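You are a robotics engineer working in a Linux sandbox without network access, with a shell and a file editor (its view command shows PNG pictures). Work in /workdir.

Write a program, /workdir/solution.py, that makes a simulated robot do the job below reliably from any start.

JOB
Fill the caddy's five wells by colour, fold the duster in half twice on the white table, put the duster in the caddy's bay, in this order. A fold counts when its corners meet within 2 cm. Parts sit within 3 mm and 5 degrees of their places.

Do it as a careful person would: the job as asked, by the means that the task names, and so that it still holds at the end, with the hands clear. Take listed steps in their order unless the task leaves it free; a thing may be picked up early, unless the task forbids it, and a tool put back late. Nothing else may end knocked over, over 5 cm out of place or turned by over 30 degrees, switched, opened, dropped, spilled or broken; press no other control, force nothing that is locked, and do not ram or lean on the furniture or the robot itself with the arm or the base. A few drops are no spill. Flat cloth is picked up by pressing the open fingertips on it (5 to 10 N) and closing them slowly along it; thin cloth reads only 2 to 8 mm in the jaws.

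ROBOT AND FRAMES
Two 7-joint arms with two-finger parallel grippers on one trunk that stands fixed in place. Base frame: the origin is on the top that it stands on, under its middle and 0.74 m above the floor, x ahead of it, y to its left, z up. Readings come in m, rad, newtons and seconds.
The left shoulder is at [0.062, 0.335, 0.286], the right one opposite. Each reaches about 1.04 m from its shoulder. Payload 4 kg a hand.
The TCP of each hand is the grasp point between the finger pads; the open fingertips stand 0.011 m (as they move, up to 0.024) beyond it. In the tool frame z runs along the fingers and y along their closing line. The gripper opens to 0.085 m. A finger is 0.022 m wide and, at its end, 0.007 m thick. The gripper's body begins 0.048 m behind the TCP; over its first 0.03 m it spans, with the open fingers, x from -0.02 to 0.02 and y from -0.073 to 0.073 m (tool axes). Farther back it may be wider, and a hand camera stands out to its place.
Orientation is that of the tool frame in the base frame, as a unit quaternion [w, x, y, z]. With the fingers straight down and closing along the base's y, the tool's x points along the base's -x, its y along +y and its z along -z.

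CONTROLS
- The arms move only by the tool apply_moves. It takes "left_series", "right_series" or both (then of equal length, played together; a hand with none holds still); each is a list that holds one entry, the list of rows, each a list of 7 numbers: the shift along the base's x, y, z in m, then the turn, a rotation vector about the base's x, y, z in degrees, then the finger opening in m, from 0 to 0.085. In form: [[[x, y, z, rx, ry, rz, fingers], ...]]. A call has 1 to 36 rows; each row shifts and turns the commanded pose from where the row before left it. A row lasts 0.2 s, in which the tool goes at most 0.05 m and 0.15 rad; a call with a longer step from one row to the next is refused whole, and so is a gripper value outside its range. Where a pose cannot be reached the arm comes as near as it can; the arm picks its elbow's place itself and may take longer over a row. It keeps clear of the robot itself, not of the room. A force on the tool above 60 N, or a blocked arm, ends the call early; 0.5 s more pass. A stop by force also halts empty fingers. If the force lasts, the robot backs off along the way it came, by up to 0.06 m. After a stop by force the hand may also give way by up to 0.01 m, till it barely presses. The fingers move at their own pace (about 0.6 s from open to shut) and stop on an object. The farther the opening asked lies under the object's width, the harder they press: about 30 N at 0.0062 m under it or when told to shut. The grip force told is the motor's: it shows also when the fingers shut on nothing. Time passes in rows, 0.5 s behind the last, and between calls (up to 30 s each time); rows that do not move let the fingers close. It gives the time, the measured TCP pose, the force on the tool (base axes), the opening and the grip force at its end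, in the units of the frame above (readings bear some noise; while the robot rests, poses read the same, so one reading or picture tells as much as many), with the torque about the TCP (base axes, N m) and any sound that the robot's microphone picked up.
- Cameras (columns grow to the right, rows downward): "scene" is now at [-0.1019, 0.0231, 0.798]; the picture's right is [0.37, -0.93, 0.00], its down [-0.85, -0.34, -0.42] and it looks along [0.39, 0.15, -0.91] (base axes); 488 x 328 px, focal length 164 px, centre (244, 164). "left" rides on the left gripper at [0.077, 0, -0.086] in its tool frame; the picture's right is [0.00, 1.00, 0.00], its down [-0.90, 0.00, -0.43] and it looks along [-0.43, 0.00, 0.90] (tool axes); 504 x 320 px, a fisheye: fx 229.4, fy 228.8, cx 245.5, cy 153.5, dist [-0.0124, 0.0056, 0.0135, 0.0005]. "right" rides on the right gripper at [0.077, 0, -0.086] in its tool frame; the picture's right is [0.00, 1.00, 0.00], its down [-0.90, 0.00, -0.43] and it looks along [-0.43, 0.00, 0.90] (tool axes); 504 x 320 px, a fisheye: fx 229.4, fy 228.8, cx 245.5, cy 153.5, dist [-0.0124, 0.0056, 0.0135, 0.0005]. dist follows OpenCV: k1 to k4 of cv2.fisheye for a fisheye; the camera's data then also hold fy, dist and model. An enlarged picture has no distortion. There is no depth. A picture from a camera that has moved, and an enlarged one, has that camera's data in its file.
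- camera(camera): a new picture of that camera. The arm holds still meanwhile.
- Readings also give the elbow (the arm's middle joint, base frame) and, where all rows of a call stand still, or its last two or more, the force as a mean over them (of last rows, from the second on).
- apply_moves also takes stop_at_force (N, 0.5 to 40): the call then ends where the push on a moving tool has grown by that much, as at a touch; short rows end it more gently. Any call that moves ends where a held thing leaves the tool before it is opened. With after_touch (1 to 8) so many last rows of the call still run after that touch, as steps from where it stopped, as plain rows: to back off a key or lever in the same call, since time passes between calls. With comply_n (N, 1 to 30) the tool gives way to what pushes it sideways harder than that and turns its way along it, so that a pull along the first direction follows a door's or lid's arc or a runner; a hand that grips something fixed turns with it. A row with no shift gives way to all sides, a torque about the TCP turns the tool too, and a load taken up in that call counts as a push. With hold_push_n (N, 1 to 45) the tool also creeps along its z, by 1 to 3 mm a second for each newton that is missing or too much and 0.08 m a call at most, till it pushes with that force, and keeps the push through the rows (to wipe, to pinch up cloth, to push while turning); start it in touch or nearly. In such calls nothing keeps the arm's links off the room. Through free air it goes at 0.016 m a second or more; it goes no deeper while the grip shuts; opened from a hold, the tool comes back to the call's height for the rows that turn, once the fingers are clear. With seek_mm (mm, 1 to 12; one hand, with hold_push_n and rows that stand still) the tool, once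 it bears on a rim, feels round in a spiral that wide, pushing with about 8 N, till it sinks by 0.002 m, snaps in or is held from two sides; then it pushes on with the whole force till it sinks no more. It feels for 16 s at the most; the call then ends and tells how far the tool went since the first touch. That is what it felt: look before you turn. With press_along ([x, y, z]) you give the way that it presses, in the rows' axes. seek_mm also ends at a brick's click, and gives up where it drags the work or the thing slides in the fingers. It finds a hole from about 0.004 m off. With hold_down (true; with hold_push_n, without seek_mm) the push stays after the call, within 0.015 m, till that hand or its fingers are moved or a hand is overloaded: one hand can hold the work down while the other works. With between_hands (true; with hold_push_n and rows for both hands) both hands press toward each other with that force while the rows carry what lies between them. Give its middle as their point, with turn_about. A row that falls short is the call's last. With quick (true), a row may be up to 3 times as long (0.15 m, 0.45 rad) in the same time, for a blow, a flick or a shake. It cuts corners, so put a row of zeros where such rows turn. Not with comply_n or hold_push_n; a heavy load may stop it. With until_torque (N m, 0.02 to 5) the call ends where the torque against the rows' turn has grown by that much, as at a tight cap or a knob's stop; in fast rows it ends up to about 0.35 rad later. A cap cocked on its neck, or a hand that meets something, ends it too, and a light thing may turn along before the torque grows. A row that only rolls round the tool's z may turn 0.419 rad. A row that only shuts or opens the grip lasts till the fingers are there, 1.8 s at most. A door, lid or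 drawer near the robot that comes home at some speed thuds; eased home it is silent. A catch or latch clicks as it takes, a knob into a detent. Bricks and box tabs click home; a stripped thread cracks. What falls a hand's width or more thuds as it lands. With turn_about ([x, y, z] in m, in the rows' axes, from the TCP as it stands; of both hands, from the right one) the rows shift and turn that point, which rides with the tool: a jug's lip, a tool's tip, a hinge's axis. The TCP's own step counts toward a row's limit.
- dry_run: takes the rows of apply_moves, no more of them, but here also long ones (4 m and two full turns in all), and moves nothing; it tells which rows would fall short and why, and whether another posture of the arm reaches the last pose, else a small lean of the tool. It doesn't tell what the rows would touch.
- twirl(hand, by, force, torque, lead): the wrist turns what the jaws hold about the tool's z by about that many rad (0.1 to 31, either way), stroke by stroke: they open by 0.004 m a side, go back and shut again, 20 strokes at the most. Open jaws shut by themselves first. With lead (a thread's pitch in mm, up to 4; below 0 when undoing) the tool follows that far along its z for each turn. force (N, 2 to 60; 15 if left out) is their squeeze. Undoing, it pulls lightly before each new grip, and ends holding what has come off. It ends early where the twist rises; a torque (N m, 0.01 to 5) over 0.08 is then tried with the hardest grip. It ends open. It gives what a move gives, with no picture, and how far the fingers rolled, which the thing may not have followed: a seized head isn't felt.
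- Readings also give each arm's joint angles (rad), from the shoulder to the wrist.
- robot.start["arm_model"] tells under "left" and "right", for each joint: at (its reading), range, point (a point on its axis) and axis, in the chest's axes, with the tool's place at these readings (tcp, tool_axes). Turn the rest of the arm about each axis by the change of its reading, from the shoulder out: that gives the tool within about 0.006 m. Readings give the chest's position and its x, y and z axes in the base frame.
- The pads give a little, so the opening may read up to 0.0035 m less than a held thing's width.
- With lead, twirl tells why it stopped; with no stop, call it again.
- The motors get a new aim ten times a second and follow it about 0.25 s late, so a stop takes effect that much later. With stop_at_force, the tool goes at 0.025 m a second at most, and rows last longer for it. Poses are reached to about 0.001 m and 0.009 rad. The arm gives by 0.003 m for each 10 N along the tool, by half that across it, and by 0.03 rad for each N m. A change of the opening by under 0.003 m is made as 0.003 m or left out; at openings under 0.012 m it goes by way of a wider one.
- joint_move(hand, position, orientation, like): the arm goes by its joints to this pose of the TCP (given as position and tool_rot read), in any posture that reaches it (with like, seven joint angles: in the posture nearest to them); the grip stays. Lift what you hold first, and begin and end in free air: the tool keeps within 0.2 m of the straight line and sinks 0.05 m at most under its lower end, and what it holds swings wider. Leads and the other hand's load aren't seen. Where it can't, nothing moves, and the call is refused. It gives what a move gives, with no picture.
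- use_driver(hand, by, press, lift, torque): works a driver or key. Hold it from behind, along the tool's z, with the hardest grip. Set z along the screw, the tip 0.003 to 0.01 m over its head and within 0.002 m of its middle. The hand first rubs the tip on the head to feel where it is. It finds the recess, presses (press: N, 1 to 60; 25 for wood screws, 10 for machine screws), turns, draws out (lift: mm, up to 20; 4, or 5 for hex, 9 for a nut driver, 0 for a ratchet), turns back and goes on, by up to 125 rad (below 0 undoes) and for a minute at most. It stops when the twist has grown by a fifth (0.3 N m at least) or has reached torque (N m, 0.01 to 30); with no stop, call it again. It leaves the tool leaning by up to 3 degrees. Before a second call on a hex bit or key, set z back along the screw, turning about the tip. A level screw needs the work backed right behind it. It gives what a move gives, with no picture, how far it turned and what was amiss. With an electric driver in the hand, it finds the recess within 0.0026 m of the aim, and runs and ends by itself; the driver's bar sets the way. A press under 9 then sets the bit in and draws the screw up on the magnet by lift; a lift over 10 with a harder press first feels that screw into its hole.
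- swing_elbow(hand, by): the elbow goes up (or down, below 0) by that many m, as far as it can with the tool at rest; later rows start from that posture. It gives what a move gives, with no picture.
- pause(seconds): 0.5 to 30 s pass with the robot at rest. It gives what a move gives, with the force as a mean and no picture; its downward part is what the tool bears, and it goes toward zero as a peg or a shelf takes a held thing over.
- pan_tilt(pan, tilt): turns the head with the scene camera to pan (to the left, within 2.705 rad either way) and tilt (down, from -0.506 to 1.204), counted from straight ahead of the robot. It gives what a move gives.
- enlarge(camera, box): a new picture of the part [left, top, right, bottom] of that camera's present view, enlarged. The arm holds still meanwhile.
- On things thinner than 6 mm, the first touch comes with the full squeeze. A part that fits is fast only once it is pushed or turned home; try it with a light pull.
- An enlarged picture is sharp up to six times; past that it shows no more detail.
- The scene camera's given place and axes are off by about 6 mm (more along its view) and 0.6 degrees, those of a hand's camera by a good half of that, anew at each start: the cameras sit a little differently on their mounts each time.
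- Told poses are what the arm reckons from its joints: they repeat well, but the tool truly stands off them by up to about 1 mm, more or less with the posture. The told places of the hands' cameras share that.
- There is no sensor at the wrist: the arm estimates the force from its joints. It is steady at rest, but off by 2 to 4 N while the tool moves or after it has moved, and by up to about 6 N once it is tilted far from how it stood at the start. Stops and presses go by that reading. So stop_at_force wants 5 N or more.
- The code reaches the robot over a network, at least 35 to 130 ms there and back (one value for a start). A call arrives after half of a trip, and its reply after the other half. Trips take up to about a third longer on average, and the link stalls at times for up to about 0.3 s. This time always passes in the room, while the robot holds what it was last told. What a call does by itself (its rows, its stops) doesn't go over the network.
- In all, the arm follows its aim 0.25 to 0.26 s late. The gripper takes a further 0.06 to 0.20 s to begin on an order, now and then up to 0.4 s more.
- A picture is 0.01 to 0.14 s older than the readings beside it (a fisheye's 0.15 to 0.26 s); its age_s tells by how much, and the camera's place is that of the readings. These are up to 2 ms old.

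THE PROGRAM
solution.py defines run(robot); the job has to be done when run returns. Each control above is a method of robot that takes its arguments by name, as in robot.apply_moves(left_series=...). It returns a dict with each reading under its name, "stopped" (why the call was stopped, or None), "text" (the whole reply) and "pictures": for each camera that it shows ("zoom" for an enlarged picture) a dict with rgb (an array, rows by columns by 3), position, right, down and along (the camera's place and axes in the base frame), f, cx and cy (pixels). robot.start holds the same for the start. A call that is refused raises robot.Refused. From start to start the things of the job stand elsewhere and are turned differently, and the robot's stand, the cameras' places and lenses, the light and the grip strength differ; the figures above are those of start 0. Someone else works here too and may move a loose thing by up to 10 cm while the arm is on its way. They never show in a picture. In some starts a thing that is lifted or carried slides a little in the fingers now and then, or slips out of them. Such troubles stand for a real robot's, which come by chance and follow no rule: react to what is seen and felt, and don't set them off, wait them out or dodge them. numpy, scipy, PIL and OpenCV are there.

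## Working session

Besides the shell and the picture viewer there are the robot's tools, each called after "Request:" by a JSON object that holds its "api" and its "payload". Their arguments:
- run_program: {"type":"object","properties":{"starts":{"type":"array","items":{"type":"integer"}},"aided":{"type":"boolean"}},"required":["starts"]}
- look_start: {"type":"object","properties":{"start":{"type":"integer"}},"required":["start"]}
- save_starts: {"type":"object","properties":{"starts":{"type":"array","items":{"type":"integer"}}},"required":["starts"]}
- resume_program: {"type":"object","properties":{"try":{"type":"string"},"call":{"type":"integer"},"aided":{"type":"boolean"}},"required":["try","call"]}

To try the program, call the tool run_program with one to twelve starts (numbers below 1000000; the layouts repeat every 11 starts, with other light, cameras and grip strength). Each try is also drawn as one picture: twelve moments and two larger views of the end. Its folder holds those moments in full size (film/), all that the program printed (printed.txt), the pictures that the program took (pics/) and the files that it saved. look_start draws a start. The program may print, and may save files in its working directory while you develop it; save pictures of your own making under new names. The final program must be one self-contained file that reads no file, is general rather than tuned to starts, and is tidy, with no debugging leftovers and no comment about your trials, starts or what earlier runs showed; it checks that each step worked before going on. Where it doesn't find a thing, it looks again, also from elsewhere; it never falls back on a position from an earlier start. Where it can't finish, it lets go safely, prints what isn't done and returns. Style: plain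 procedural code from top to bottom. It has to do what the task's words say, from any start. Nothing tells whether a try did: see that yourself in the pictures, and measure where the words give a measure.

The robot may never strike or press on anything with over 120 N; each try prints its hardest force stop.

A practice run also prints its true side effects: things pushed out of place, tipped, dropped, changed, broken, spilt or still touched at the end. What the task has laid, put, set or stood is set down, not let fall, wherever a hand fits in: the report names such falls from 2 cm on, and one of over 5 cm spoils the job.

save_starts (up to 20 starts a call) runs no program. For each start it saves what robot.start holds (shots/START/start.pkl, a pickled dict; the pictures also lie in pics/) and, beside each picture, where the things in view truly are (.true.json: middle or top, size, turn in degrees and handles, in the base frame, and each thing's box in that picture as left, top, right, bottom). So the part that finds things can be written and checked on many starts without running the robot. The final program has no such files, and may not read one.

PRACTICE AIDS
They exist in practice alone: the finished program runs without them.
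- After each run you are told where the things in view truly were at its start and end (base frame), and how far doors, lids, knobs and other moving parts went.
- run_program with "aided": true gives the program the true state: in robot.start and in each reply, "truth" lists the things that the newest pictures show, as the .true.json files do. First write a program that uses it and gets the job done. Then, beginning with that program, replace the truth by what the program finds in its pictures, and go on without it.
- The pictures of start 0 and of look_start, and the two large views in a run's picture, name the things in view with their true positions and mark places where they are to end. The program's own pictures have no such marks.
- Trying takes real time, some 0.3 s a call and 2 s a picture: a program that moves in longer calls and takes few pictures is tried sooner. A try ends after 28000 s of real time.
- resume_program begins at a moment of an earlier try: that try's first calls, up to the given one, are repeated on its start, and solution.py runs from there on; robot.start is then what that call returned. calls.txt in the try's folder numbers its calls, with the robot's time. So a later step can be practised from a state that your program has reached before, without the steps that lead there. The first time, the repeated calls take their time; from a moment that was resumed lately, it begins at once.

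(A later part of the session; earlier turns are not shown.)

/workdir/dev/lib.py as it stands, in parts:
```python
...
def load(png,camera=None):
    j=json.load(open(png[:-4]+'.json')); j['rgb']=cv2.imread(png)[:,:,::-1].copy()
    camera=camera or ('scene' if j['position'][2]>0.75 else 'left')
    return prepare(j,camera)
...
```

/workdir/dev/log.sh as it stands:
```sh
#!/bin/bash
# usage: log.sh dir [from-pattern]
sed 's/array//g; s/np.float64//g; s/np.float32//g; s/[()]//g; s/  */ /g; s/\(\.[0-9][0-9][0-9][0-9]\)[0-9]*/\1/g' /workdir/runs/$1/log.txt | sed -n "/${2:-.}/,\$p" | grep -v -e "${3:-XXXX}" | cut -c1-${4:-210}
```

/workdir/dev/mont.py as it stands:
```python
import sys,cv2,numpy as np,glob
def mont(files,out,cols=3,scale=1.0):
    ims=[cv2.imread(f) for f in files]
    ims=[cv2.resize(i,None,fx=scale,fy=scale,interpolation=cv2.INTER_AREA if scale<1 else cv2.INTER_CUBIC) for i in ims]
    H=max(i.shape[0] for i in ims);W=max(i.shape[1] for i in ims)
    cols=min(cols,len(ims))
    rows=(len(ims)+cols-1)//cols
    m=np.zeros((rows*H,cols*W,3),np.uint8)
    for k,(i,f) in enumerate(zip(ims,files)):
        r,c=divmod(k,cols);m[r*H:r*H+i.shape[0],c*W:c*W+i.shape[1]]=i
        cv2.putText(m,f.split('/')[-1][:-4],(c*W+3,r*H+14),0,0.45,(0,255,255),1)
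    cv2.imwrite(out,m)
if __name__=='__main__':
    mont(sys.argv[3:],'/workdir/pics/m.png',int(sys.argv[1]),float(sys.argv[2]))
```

```bash
cd /workdir; dev/log.sh 049_start4; python3 dev/mont.py 3 0.8 runs/049_start4/s*.png
```

```text
[224 344s] restored /workdir/runs/038_start4/at224.pkl
[229 348s] TRUE 1 seen [[472, 140, 8], [173, 133, 1], [181, -63, 3], [475, -102, 3]] 0.82 dist [196, 242, 297, 299, 355, 383]
[229 348s] corners [[0.1725, 0.1315], 1.0, 1.0, 0.0779, [ 0.4825, -0.1095], 0.9650, 0.6666, 0.0779, [0.4712, 0.1407], 0.8636, 1.0, 0.0239]
[229 348s] plan 0.0454 -91.7652 [1. 0.] [0.445 0. ] {'left': [-45., 10., 0.], 'right': [50., 0., 0.]}
[235 360s] unmoved 0 14369
[240 373s] pinched ['left', 0.0271, 0.0012, 'right', 0.0256, 0.0024]
[243 382s] laid False [0.0, 0.0024]
[248 392s] plan 0.0258 0.0 [ 0. -1.] [ 0.315 -0.175] {'right': [-41.7652, 0. , 0. ]}
[252 405s] laid True [0.0024]
[258 412s] TRUE 2 seen [[319, -215, 6], [400, 74, 1], [240, -7, 1], [325, 43, 12]] 0.33 dist [82, 99, 179, 223, 258, 300]
[258 412s] corners [[0.4012, 0.0715], 1.0, 1.0, 0.0779]
[258 412s] plan 0.0417 65.0 [0. 1.] [0.315 0.175] {'left': [25., 0., 0.]}
[262 418s] unmoved 31 7433
[266 425s] pinched ['left', 0.0261, 0.0016]
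[270 439s] laid True [0.0008]
[272 439s] TRUE 3 seen [[330, -57, 1], [286, 180, 1], [343, 31, 1], [287, -176, 32]] 0.44 dist [89, 130, 160, 217, 241, 357]
[272 439s] corners [[ 0.3146, -0.1944], 0.9361, 1.0, 0.0779, [ 0.2503, -0.185 ], 0.9156, 1.0, 0.0779]
[272 439s] plan 0.0808 -135.0 [0. 1.] [0.315 0.175] {'left': [90., 0., 0.]}
[273 443s] STOP apply_moves stopped in row 14 left hand: the held thing left the tool; the commanded pose is now the measured one
[275 445s] laid False [0.0]
[283 457s] TRUE 4 seen [[332, 193, 2], [305, 235, 1], [284, 212, 2], [304, -21, 31]] 0.33 dist [31, 50, 52, 218, 236, 258]
[283 457s] END wall 224.1307 cpu 4.134
```

View /workdir/pics/m.png

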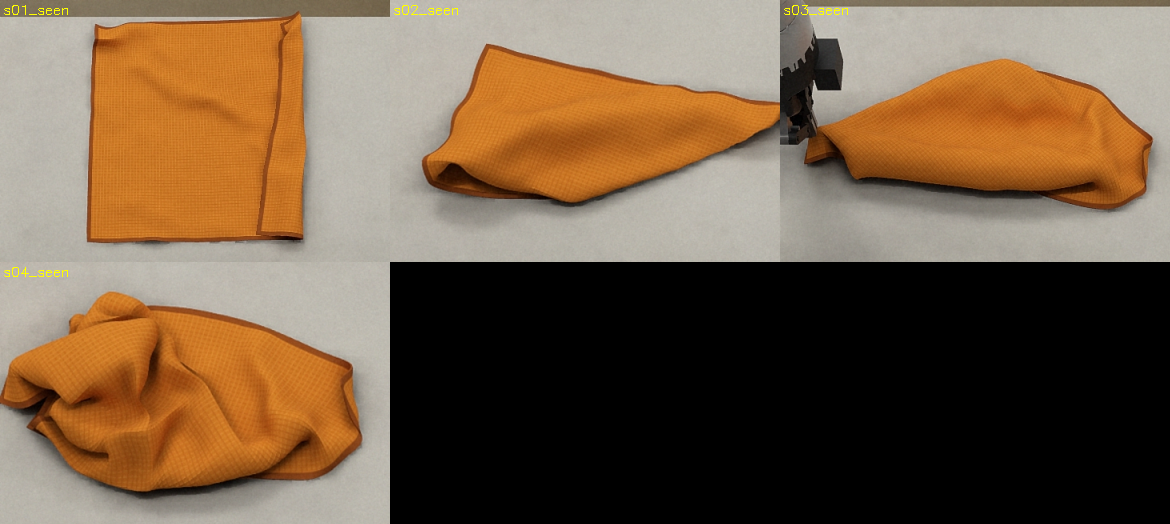

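```bash
cd /workdir; for r in 046 047 048; do echo == $r; dev/log.sh ${r}_start4 . "plan\|unmoved" 260; done; ls runs/046_start4; cat > /tmp/z.py <<'E'
import json,sys
for l in open(sys.argv[1]):
    d=json.loads(l)
    for t in d["truth"]:
        if t["name"]=="white table": print(t); sys.exit()
E
python3 /tmp/z.py runs/046_start4/truth.jsonl; ls shots; cat shots/2/pics/*scene*.true.json 2>/dev/null | python3 -c "
import json,sys
for t in json.load(sys.stdin):
    if 'table' in t['name'] or 'bay' in t['name']: print(t)"
```

```text
== 046
[343 583s] restored /workdir/runs/042_start4/at343.pkl
[348 586s] TRUE 1 seen [[384, -84, 3], [390, -79, 4], [399, -72, 8], [388, -73, 1]] 0.27 dist [7, 8, 12, 12, 13, 20]
[356 604s] pinched ['right', 0.027, 0.004]
[358 607s] lifted [ 0.2495 0.0643 0.025 136.1876 0. 0. 0.036 ] 0.0024 [[0, 0, 5], [2, 5, 6], [9, 12, 10], [4, 10, 3]], 15
[358 607s] gap [0.0161] [-0.0227]
[362 612s] shot 2 near [[0.366, -0.061, 0.005], [0.368, -0.056, 0.006], [0.375, -0.049, 0.01], [0.37, -0.051, 0.003]] 0.24 0.082
[365 616s] shot 3 in [[0.366, -0.061, 0.005], [0.367, -0.056, 0.006], [0.375, -0.048, 0.01], [0.37, -0.05, 0.003]] 0.23 0.082
[368 628s] clamp 0.0044 [[0, 0, 4], [1, 4, 6], [9, 15, 10], [4, 11, 2]], 18
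[373 638s] alone [[0, 0, 4], [1, 4, 6], [8, 13, 10], [4, 11, 2]], 16
[376 642s] hang 0.004 [[0, 0, 19], [2, -4, 21], [14, -19, 28], [-5, 11, 29]], 35
[377 642s] shot 4 hang [[0.355, 0.046, 0.019], [0.358, 0.042, 0.021], [0.369, 0.027, 0.028], [0.349, 0.058, 0.029]] 0.07 0.182
[381 651s] laid [[0, 0, 1], [1, -8, 3], [9, -5, 5], [-2, 39, 1]], 47
[389 660s] TRUE 5 seen [[374, -93, 1], [375, -101, 3], [383, -98, 5], [372, -54, 1]] 0.24 dist [8, 9, 11, 39, 46, 47]
[397 679s] pinched ['right', 0.0266, 0.0048]
[399 681s] lifted [ 0.2447 0.0411 0.025 135.9266 0. 0. 0.036 ] 0.004 [[0, 0, 1], [2, -6, 3], [8, -2, 5], [-2, 38, 1]], 44
[399 681s] gap [0.0154] [-0.0283]
[403 686s] shot 6 near [[0.366, -0.086, 0.001], [0.368, -0.092, 0.003], [0.374, -0.088, 0.005], [0.364, -0.048, 0.001]] 0.22 0.081
[406 690s] shot 7 in [[0.366, -0.086, 0.001], [0.368, -0.092, 0.003], [0.374, -0.089, 0.005], [0.364, -0.048, 0.001]] 0.21 0.08
[409 703s] clamp 0.0048 [[0, 0, 1], [2, -5, 3], [8, -3, 5], [0, 39, 1]], 44
[414 713s] alone [[0, 0, 1], [3, -5, 3], [9, -3, 5], [1, 38, 1]], 43
[417 717s] hang 0.0044 [[0, 0, 19], [1, -7, 19], [12, -19, 26], [-2, 15, 30]], 36
[418 717s] shot 8 hang [[0.356, 0.019, 0.019], [0.357, 0.013, 0.018], [0.369, 0.001, 0.025], [0.353, 0.034, 0.03]] 0.07 0.181
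[422 726s] laid [[0, 0, 1], [-1, -4, 3], [9, -5, 5], [1, 29, 1]], 35
[430 735s] TRUE 9 seen [[374, -100, 1], [373, -104, 3], [383, -105, 5], [375, -71, 1]] 0.25 dist [5, 10, 11, 29, 33, 35]
[430 735s] END wall 397.7129 cpu 1.5153
== 047
[3 647s] end 0.0044 [[0, 0, 8], [2, 2, 9], [6, 6, 13], [4, 10, 6]], 10, [0.378, 0.497, 0.008] [0.1, 0.2, 1.1]
[9 654s] bay [[0, 0, 8], [2, 2, 9], [6, 6, 12], [4, 9, 6]], 10, [0.378, 0.497, 0.008]
[10 654s] shot 1 bay [[0.378, 0.497, 0.008], [0.38, 0.499, 0.009], [0.384, 0.503, 0.012], [0.382, 0.506, 0.006]] 0.26 0.018
[10 654s] END wall 192.5135 cpu 0.5226
== 048
[3 650s] NOTE ['left hand out of reach, approached as far as the arm can: row 22 row 22: joint 6, 7 at its end 1 is at the shoulder; short by 0.012 m and 0.035 rad']
[4 650s] end 0.004 [[0, 0, 7], [2, 2, 7], [6, 5, 9], [-37, 47, 5]], 60, [0.384, 0.472, 0.007] [-0.3, -0.4, 0.6]
[6 652s] NOTE ['left hand out of reach, approached as far as the arm can: row 1 row 1: joint 6, 7 at its end 1 is at the shoulder; short by 0.01 m and 0.0 rad']
[10 656s] bay [[0, 0, 7], [2, 2, 8], [6, 5, 9], [-34, 49, 5]], 59, [0.383, 0.472, 0.007]
[11 656s] shot 1 bay [[0.383, 0.472, 0.007], [0.385, 0.474, 0.008], [0.389, 0.477, 0.009], [0.349, 0.521, 0.005]] 0.26 0.025
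[11 656s] END wall 55.6732 cpu 0.4901
at348.pkl
at389.pkl
at430.pkl
calls.txt
end.pkl
film
film.png
log.txt
pics
printed.txt
s01.pk
s01_seen.png
s02.pk
s02_near.png
s03.pk
s03_in.png
s04.pk
s04_hang.png
s05.pk
s05_seen.png
s06.pk
s06_near.png
s07.pk
s07_in.png
s08.pk
s08_hang.png
s09.pk
s09_seen.png
solution.py
truth.jsonl
{'name': 'white table', 'top': [0.14, 0.25, 0.0], 'size': [1.38, 0.68], 'yaw': -90.0}
0
1
10
2
3
4
5
6
7
8
9Traceback (most recent call last):
  File "<string>", line 4, in <module>
    if 'table' in t['name'] or 'bay' in t['name']: print(t)
                  ~^^^^^^^^
TypeError: string indices must be integers, not 'str'
```

```bash
cd /workdir; grep -n -A22 "^def iron" runs/041_start4/solution.py; grep -n -A16 "^def experiment" runs/041_start4/solution.py; dev/log.sh 041_start4 . "plan\|unmoved" 200; python3 dev/mont.py 3 0.8 runs/041_start4/s*.png; python3 - <<'E'
import json,glob
for f in glob.glob('/workdir/shots/2/**/*scene*.true.json',recursive=True)[:1]:
    d=json.load(open(f))
    for t in (d if isinstance(d,list) else [v for k in d for v in (d[k] if isinstance(d[k],list) else [])]):
        if 'table' in t['name'] or 'bay' in t['name']: print(t)
E
```

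```text
2045:def experiment():
2046-    hand = "left"; t = np.array([0.383, 0.157]); inward = toward(-135)
2047-    closeup("before", hand, t + 0.025 * inward)
2048-    for inset, force, opening in ((0.042, 10, 0.07), (0.035, 20, 0.06)):
2049-        pose = pinch_poses(hand, t + inset * inward, heading(inward), 0.004)[0]
2050-        travel(hand, changed(pose, z=0.1)); move(hand, changed(pose, z=0.05)); move(hand, changed(pose, z=0.005), step=0.004, stop_at_force=5)
2051-        play({hand: np.array([changed(S["aim"][hand], opening=o) for o in [0.004] * 5 + list(np.linspace(0.004, opening, 12))])}, hold_push_n=force, press_along=[0, 0, -1])
2052-        trace("pressed", tip(3)); rest(2); move(hand, changed(S["aim"][hand], z=0.1)); rest(); trace("after", tip(3), true_corners()[0])
2053-        closeup("after", hand, t + 0.025 * inward)
2054-    rest(10); trace("later", tip(3))
2055-
2056-
2057-# ---- practice only
2058-import time as _time
2059-_LOG = open("log.txt", "w")
2060-_T = {"t": 0, "n": 0, "truth": {}, "t0": _time.time()}
2061-np.set_printoptions(precision=4, suppress=True, linewidth=200)
[257 405s] restored /workdir/runs/039_start4/at257.pkl
[261 412s] shot 1 before [[0.383, 0.157, 0.001], [0.384, -0.157, 0.001], [0.388, -0.159, 0.005], [0.364, 0.139, 0.031]] 0.51 0.031
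[265 417s] shot 2 before [[0.383, 0.157, 0.001], [0.384, -0.157, 0.001], [0.388, -0.159, 0.005], [0.364, 0.139, 0.031]] 0.51 0.031
[271 427s] pressed [0.391 0.163 0.002]
[275 432s] after [0.39 0.162 0.007] [0.389 0.163 0.001]
[279 435s] shot 3 after [[0.389, 0.163, 0.001], [0.386, -0.153, 0.001], [0.391, -0.153, 0.005], [0.39, 0.162, 0.007]] 0.49 0.013
[283 440s] shot 4 after [[0.389, 0.163, 0.001], [0.386, -0.153, 0.001], [0.391, -0.153, 0.005], [0.39, 0.162, 0.007]] 0.49 0.013
[289 478s] pressed [0.392 0.159 0.002]
[293 483s] after [0.393 0.161 0.006] [0.39 0.16 0.001]
[297 487s] shot 5 after [[0.39, 0.16, 0.001], [0.386, -0.153, 0.001], [0.391, -0.153, 0.005], [0.393, 0.161, 0.006]] 0.52 0.012
[301 491s] shot 6 after [[0.39, 0.16, 0.001], [0.386, -0.153, 0.001], [0.391, -0.153, 0.005], [0.393, 0.161, 0.006]] 0.52 0.012
[303 502s] later [0.393 0.161 0.006]
[303 502s] END wall 284.4445 cpu 0.9868
{'name': 'white table', 'top': [0.26, -0.25, 0.0], 'size': [1.38, 0.68], 'yaw': 90.0}
{'name': "caddy's bay", 'top': [0.078, -0.575, 0.004], 'size': [0.206, 0.2], 'yaw': 90.0}
```

View /workdir/pics/m.png

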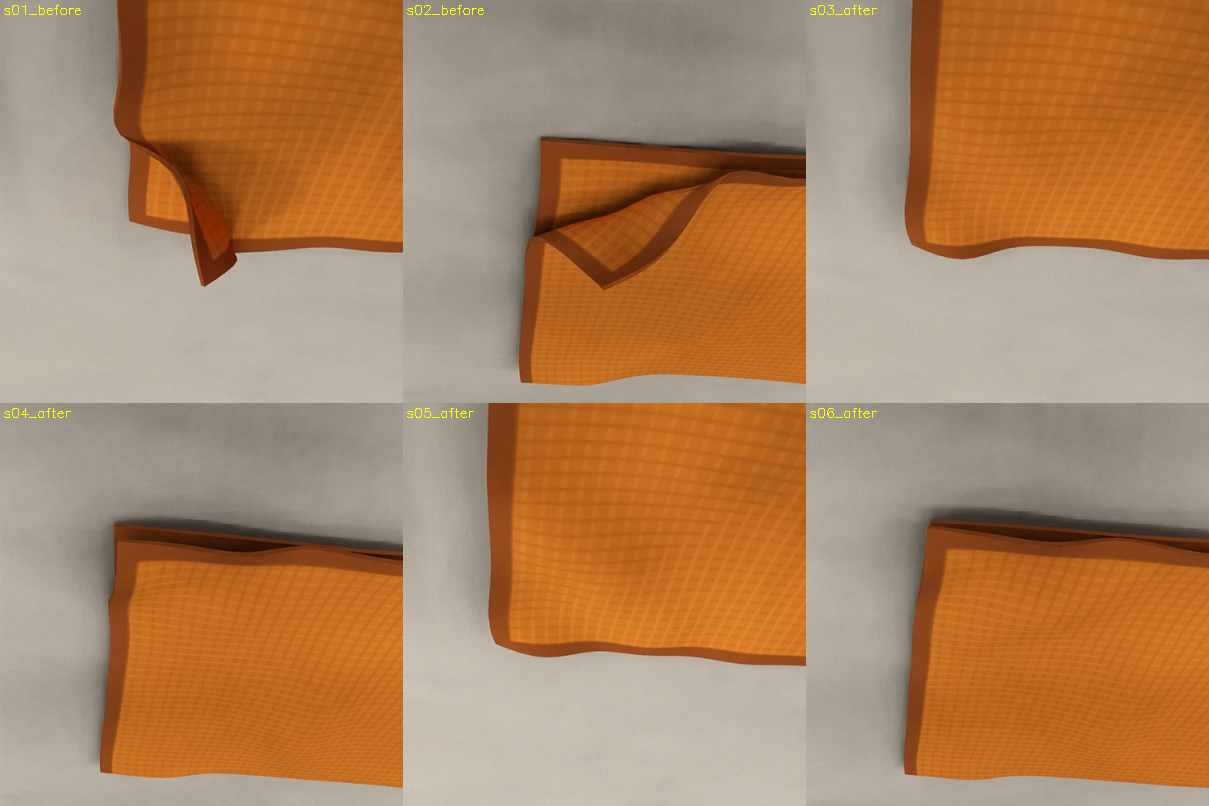

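```bash
cd /workdir; grep -n -B24 -A12 "^def experiment" runs/046_start4/solution.py | sed -n '1,60p' | cut -d- -f2- | cut -c1-260 | grep -v "^ *$" | tail -34; cat dev/lib.py; ls runs/010_start2/ runs/010_start2/film | head -40
```

```text
    import pickle
    pickle.dump((tag, {k: v for k, v in pic.items() if k not in ("hsv", "balanced")}, t, S["white"].get(camera)), open("s%02d.pk" % _T["k"], "wb"))
    return pic
def adopt(robot, f):
    import pickle
    d = pickle.load(open("/workdir/runs/" + f + "/end.pkl", "rb"))
    S.clear(); S.update(d); S["robot"] = robot; S["now"] = robot.start
    rest()
    for h in HANDS:
        S["aim"][h] = make_pose((0, 0), 0, 0, opening=S["now"][h + "_width"] if S["now"][h + "_width"] > 0.012 and S["now"][h + "_grip_force"] < 5 else 0.0); resync(h)
def run(robot):
    names = open("/workdir/dev/states.txt").read().split()
    if names[0] == "adopt": adopt(robot, names[1])
    else: restore(robot)
    try:
        experiment()
    except Stuck as trouble:
        print("Not done:", trouble)
def spans():
    look("scene"); c = true_corners(); d = np.linalg.norm(c[:, None] - c, axis=2)
    return ((c - c[0] * [1, 1, 0]) * 1000).round().astype(int).tolist(), int(d.max() * 1000)
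2043:def experiment():
    way = np.array([0.0, 1.0]); hand = "left"; far = "right"
    for h, z, tilt, mode in eval(open("/workdir/dev/param.txt").read()):
        put_down(); seen = see_duster(0.008); corners = folded_corners(seen, way)
        if corners is None: return
        k = np.argmin(corners @ [1, -1]); length = 0.155
        along = unit(corners[k - 1] - corners[k]); out = left_of(along); lay = toward(90); diag = unit(along - out)
        F = min(pinch_poses(far, corners[k] + 0.018 * diag, heading(diag) + 90, 0.036), key=lambda p: abs(p[3] - heading(-diag)))
        if not pinch({far: F}, seen): continue
        up = changed(S["aim"][far], z=0.025 + h); move(far, up, step=0.008); trace("lifted", F, width(far), spans())
        N = make_pose(corners[k] + 0.074 * along, z, heading(along), opening=0.036); N = oriented(N, tipping(out, tilt) @ axes_of(N))
        trace("gap", gap_between({hand: N, far: up}), posture(hand, N)[2])
        travel(hand, changed(N, -0.07 * axes_of(N)[:, 2])); rest(); shot("near", hand, around(N, 0.09, 0, 0.06))
import json,glob,pickle,os,sys
for f in sorted(glob.glob('/workdir/src/*.py')): exec(compile(open(f).read(),f,'exec'))
def reset():
    S['mount']={c:np.zeros(6) for c in ('left','right','scene')}; S['white']={}
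reset()
def load(png,camera=None):
    j=json.load(open(png[:-4]+'.json')); j['rgb']=cv2.imread(png)[:,:,::-1].copy()
    camera=camera or ('scene' if j['position'][2]>0.75 else 'left')
    return prepare(j,camera)
def save(name,im):
    if im.dtype!=np.uint8: im=(np.clip(im,0,1)*255).astype(np.uint8)
    cv2.imwrite('/workdir/pics/'+name+'.png',im[:,:,::-1] if im.ndim==3 else im)
def grid(ims,cols):
    H=max(i.shape[0] for i in ims);W=max(i.shape[1] for i in ims)
    cols=min(cols,len(ims));rows=(len(ims)+cols-1)//cols
    m=np.zeros((rows*H,cols*W,3),np.uint8)
    for k,i in enumerate(ims):
        if i.dtype!=np.uint8: i=(np.clip(i,0,1)*255).astype(np.uint8)
        if i.ndim==2: i=np.dstack([i]*3)
        r,c=divmod(k,cols);m[r*H:r*H+i.shape[0],c*W:c*W+i.shape[1]]=i
    return m
def trace(*a): pass
def loadpk(f):
    tag,pic,t,white=pickle.load(open(f,'rb'))
    S['white'][pic['camera']]=white; pose=pic['pose']
    p=prepare({k:v for k,v in pic.items() if k not in HUES},pic['camera']); p['pose']=pose; return p,t
runs/010_start2/:
calls.txt
end.pkl
film
film.png
log.txt
pics
printed.txt
solution.py
truth.jsonl

runs/010_start2/film:
00_0s.png
01_20s.png
02_36s.png
03_69s.png
04_87s.png
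05_105s.png
06_126s.png
07_157s.png
08_186s.png
09_239s.png
10_287s.png
11_323s.png
```

Request:
{"api": "look_start", "payload": {"start": 2}}

```text
time_s: 0.0
left_position: [0.3732, -0.0449, 0.2737]
left_tool_rot: [0.0, 0.0, 1.0, 0.0]
left_force: [0.0, 0.0, 0.0]
left_ft_torque: [0.0, 0.0, 0.0]
left_width: 0.0851
left_grip_force: 0.0
left_joint angles: [0.665, 0.48, -0.333, 1.367, 0.155, 1.321, 2.14]
left_elbow: [0.2149, 0.216, 0.6601]
right_position: [0.4334, -0.4534, 0.3031]
right_tool_rot: [0.0, 0.0, 1.0, 0.0]
right_force: [0.0, 0.0, 0.0]
right_ft_torque: [0.0, 0.0, 0.0]
right_width: 0.0851
right_grip_force: 0.0
right_joint angles: [0.464, 0.307, 1.052, 1.651, -0.272, 1.342, -2.512]
right_elbow: [0.1821, -0.278, 0.6849]
chest position: [0.0001, -0.0, 0.2858]
chest axes: [[1.0, 0.0, 0.0], [0.0, 1.0, 0.0], [0.0, 0.0, 1.0]]
head pan, tilt: [-0.302, 1.201]
pictures: runs/050_start2/pics/000_scene.png, runs/050_start2/pics/000_right.png, runs/050_start2/pics/000_left.png
```

View /workdir/runs/010_start2/film/11_323s.png

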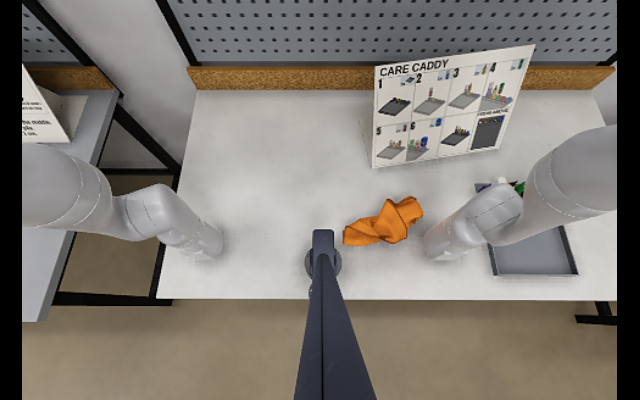

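```bash
cd /workdir; sed -n '2055,2062p' runs/046_start4/solution.py | cut -c1-250; python3 - <<'E'
import json,glob
for s in range(11):
    f=glob.glob('/workdir/shots/%d/**/*scene*.true.json'%s,recursive=True)[0]
    d=json.load(open(f)); d=d if isinstance(d,list) else [v for k in d for v in (d[k] if isinstance(d[k],list) else [])]
    print(s,[(t['name'][:7],t.get('top'),t.get('yaw')) for t in d if 'table' in t['name'] or 'bay' in t['name']])
E
```

```text
        travel(hand, changed(N, -0.07 * axes_of(N)[:, 2])); rest(); shot("near", hand, around(N, 0.09, 0, 0.06))
        move(hand, N, step=0.008); rest(); shot("in", hand, around(N, 0.05, 0.01, 0.06))
        play({hand: np.array([changed(N, opening=o) for o in np.linspace(N[6], 0, 5)])}); rest(); trace("clamp", width(hand), spans())
        let_go(far, opening=0.03); park(far); trace("alone", spans())
        g = {hand: N}; turn = wrap(heading(lay) - heading(out)); end = np.array([0.33, -0.03]) + lay * length / 2
        move_together(carried(g, at(N[:2] - 0.04 * out, length + 0.025), 0, out, -tilt, 20), step=0.015); rest(); trace("hang", width(hand), spans())
        shot("hang", "scene", around(measured(hand)[:2], 0.13, 0.03, 0.2))
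        stops = [carried(g, at(end + lay * a, zz), turn, lay, t - tilt, 20) for a, zz, t in ((-0.18, 0.2, 0), (-0.165, 0.176, 0), (-0.12, 0.14, 10), (-0.07, 0.086, 30), (-0.035, 0.046, 45), (0, 0.036, 45))]
0 [('white t', [0.09, 0.2, 0.0], -90.0), ("caddy's", [0.273, 0.525, 0.004], -90.0)]
1 [('white t', [0.14, 0.2, 0.0], -90.0), ("caddy's", [0.322, 0.525, 0.004], -90.0)]
2 [('white t', [0.26, -0.25, 0.0], 90.0), ("caddy's", [0.078, -0.575, 0.004], 90.0)]
3 [('white t', [0.09, 0.2, 0.0], -90.0), ("caddy's", [0.273, 0.525, 0.004], -90.0)]
4 [('white t', [0.14, 0.25, 0.0], -90.0), ("caddy's", [0.323, 0.575, 0.004], -90.0)]
5 [('white t', [0.09, 0.2, 0.0], -90.0), ("caddy's", [0.272, 0.525, 0.004], -90.0)]
6 [('white t', [0.09, 0.2, 0.0], -90.0), ("caddy's", [0.273, 0.525, 0.004], -90.0)]
7 [('white t', [0.09, 0.2, 0.0], -90.0), ("caddy's", [0.273, 0.525, 0.004], -90.0)]
8 [('white t', [0.26, -0.25, 0.0], 90.0), ("caddy's", [0.078, -0.575, 0.004], 90.0)]
9 [('white t', [0.14, 0.3, 0.0], -90.0), ("caddy's", [0.323, 0.625, 0.004], -90.0)]
10 [('white t', [0.26, -0.25, 0.0], 90.0), ("caddy's", [0.078, -0.575, 0.004], 90.0)]
```

```bash
cd /workdir; grep -n "^def " src/f_wells.py; sed -n '/^def fill_wells/,$p' src/f_wells.py; sed -n '/^def seated/,/^def /p;/^def check_wells/,/^def /p' src/f_wells.py
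```

```text
9:def over_well(part, lean, z):
15:def lean_for(part):
24:def tilt_toward(axis, yaw):
28:def grip_pose(hand, part, foot, axis, yaw, lean):
38:def grips(hand, part, foot, axis, leans):
57:def holds(hand, part):
61:def held_at(hand, pose=None):
67:def look_closely(hand, part):
94:def take(hand, part, poses):
135:def lowest_hang(part):
140:def lost(hand, part):
152:def refit_held(hand, part):
174:def carry(hand, part, goal):
189:def draw_from_wall(part):
208:def release(hand, part):
213:def free_spots(near):
222:def choose_grip(part, foot, axis):
234:def set_aside(hand, part, stand):
263:def seated(pic, part):
273:def follow_well(part):
287:def put_in_well(part):
331:def fill_wells():
def fill_wells():
    for part in PARTS:
        colour = part["colour"]
        for _ in range(10):
            if colour not in S["loose"]:
                survey([part])
            if colour not in S["loose"]:
                S["ruled out"].clear()
                continue
            if not upright(S["loose"][colour][1]) and not study_fallen(part):
                del S["loose"][colour]
                continue
            aim, hand, poses = choose_grip(part, *S["loose"][colour])
            trace("plan", colour, aim, hand)
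            if aim is None:
                if not draw_from_wall(part):
                    raise Stuck(f"the {part['name']} can't be gripped where it is")
                continue
            park(other(hand))
            if take(hand, part, poses):
                if aim == "well":
                    put_in_well(part)
                else:
                    set_aside(hand, part, aim == "stand")
            if colour in S["filled"]:
                survey([])
                break
        else:
            raise Stuck(f"the {part['name']} did not get into its well")


def seated(pic, part):
    """Whether the picture shows the part standing on its well's floor."""
    wall = part["radius"] * 1000 + 4.5
    sunk = dict(part, shape=((18, wall, wall, LABEL),) + tuple(row for row in part["shape"] if row[0] > 18))
    well = S["wells"][part["colour"]]
    down, perched = (overlap(pic, sunk, at(well, z), UP) for z in (WELL_FLOOR, WELL_FLOOR + 0.012))
    trace("seated", down, perched)
    return down > max(perched, 0.55)


def follow_well(part):
```

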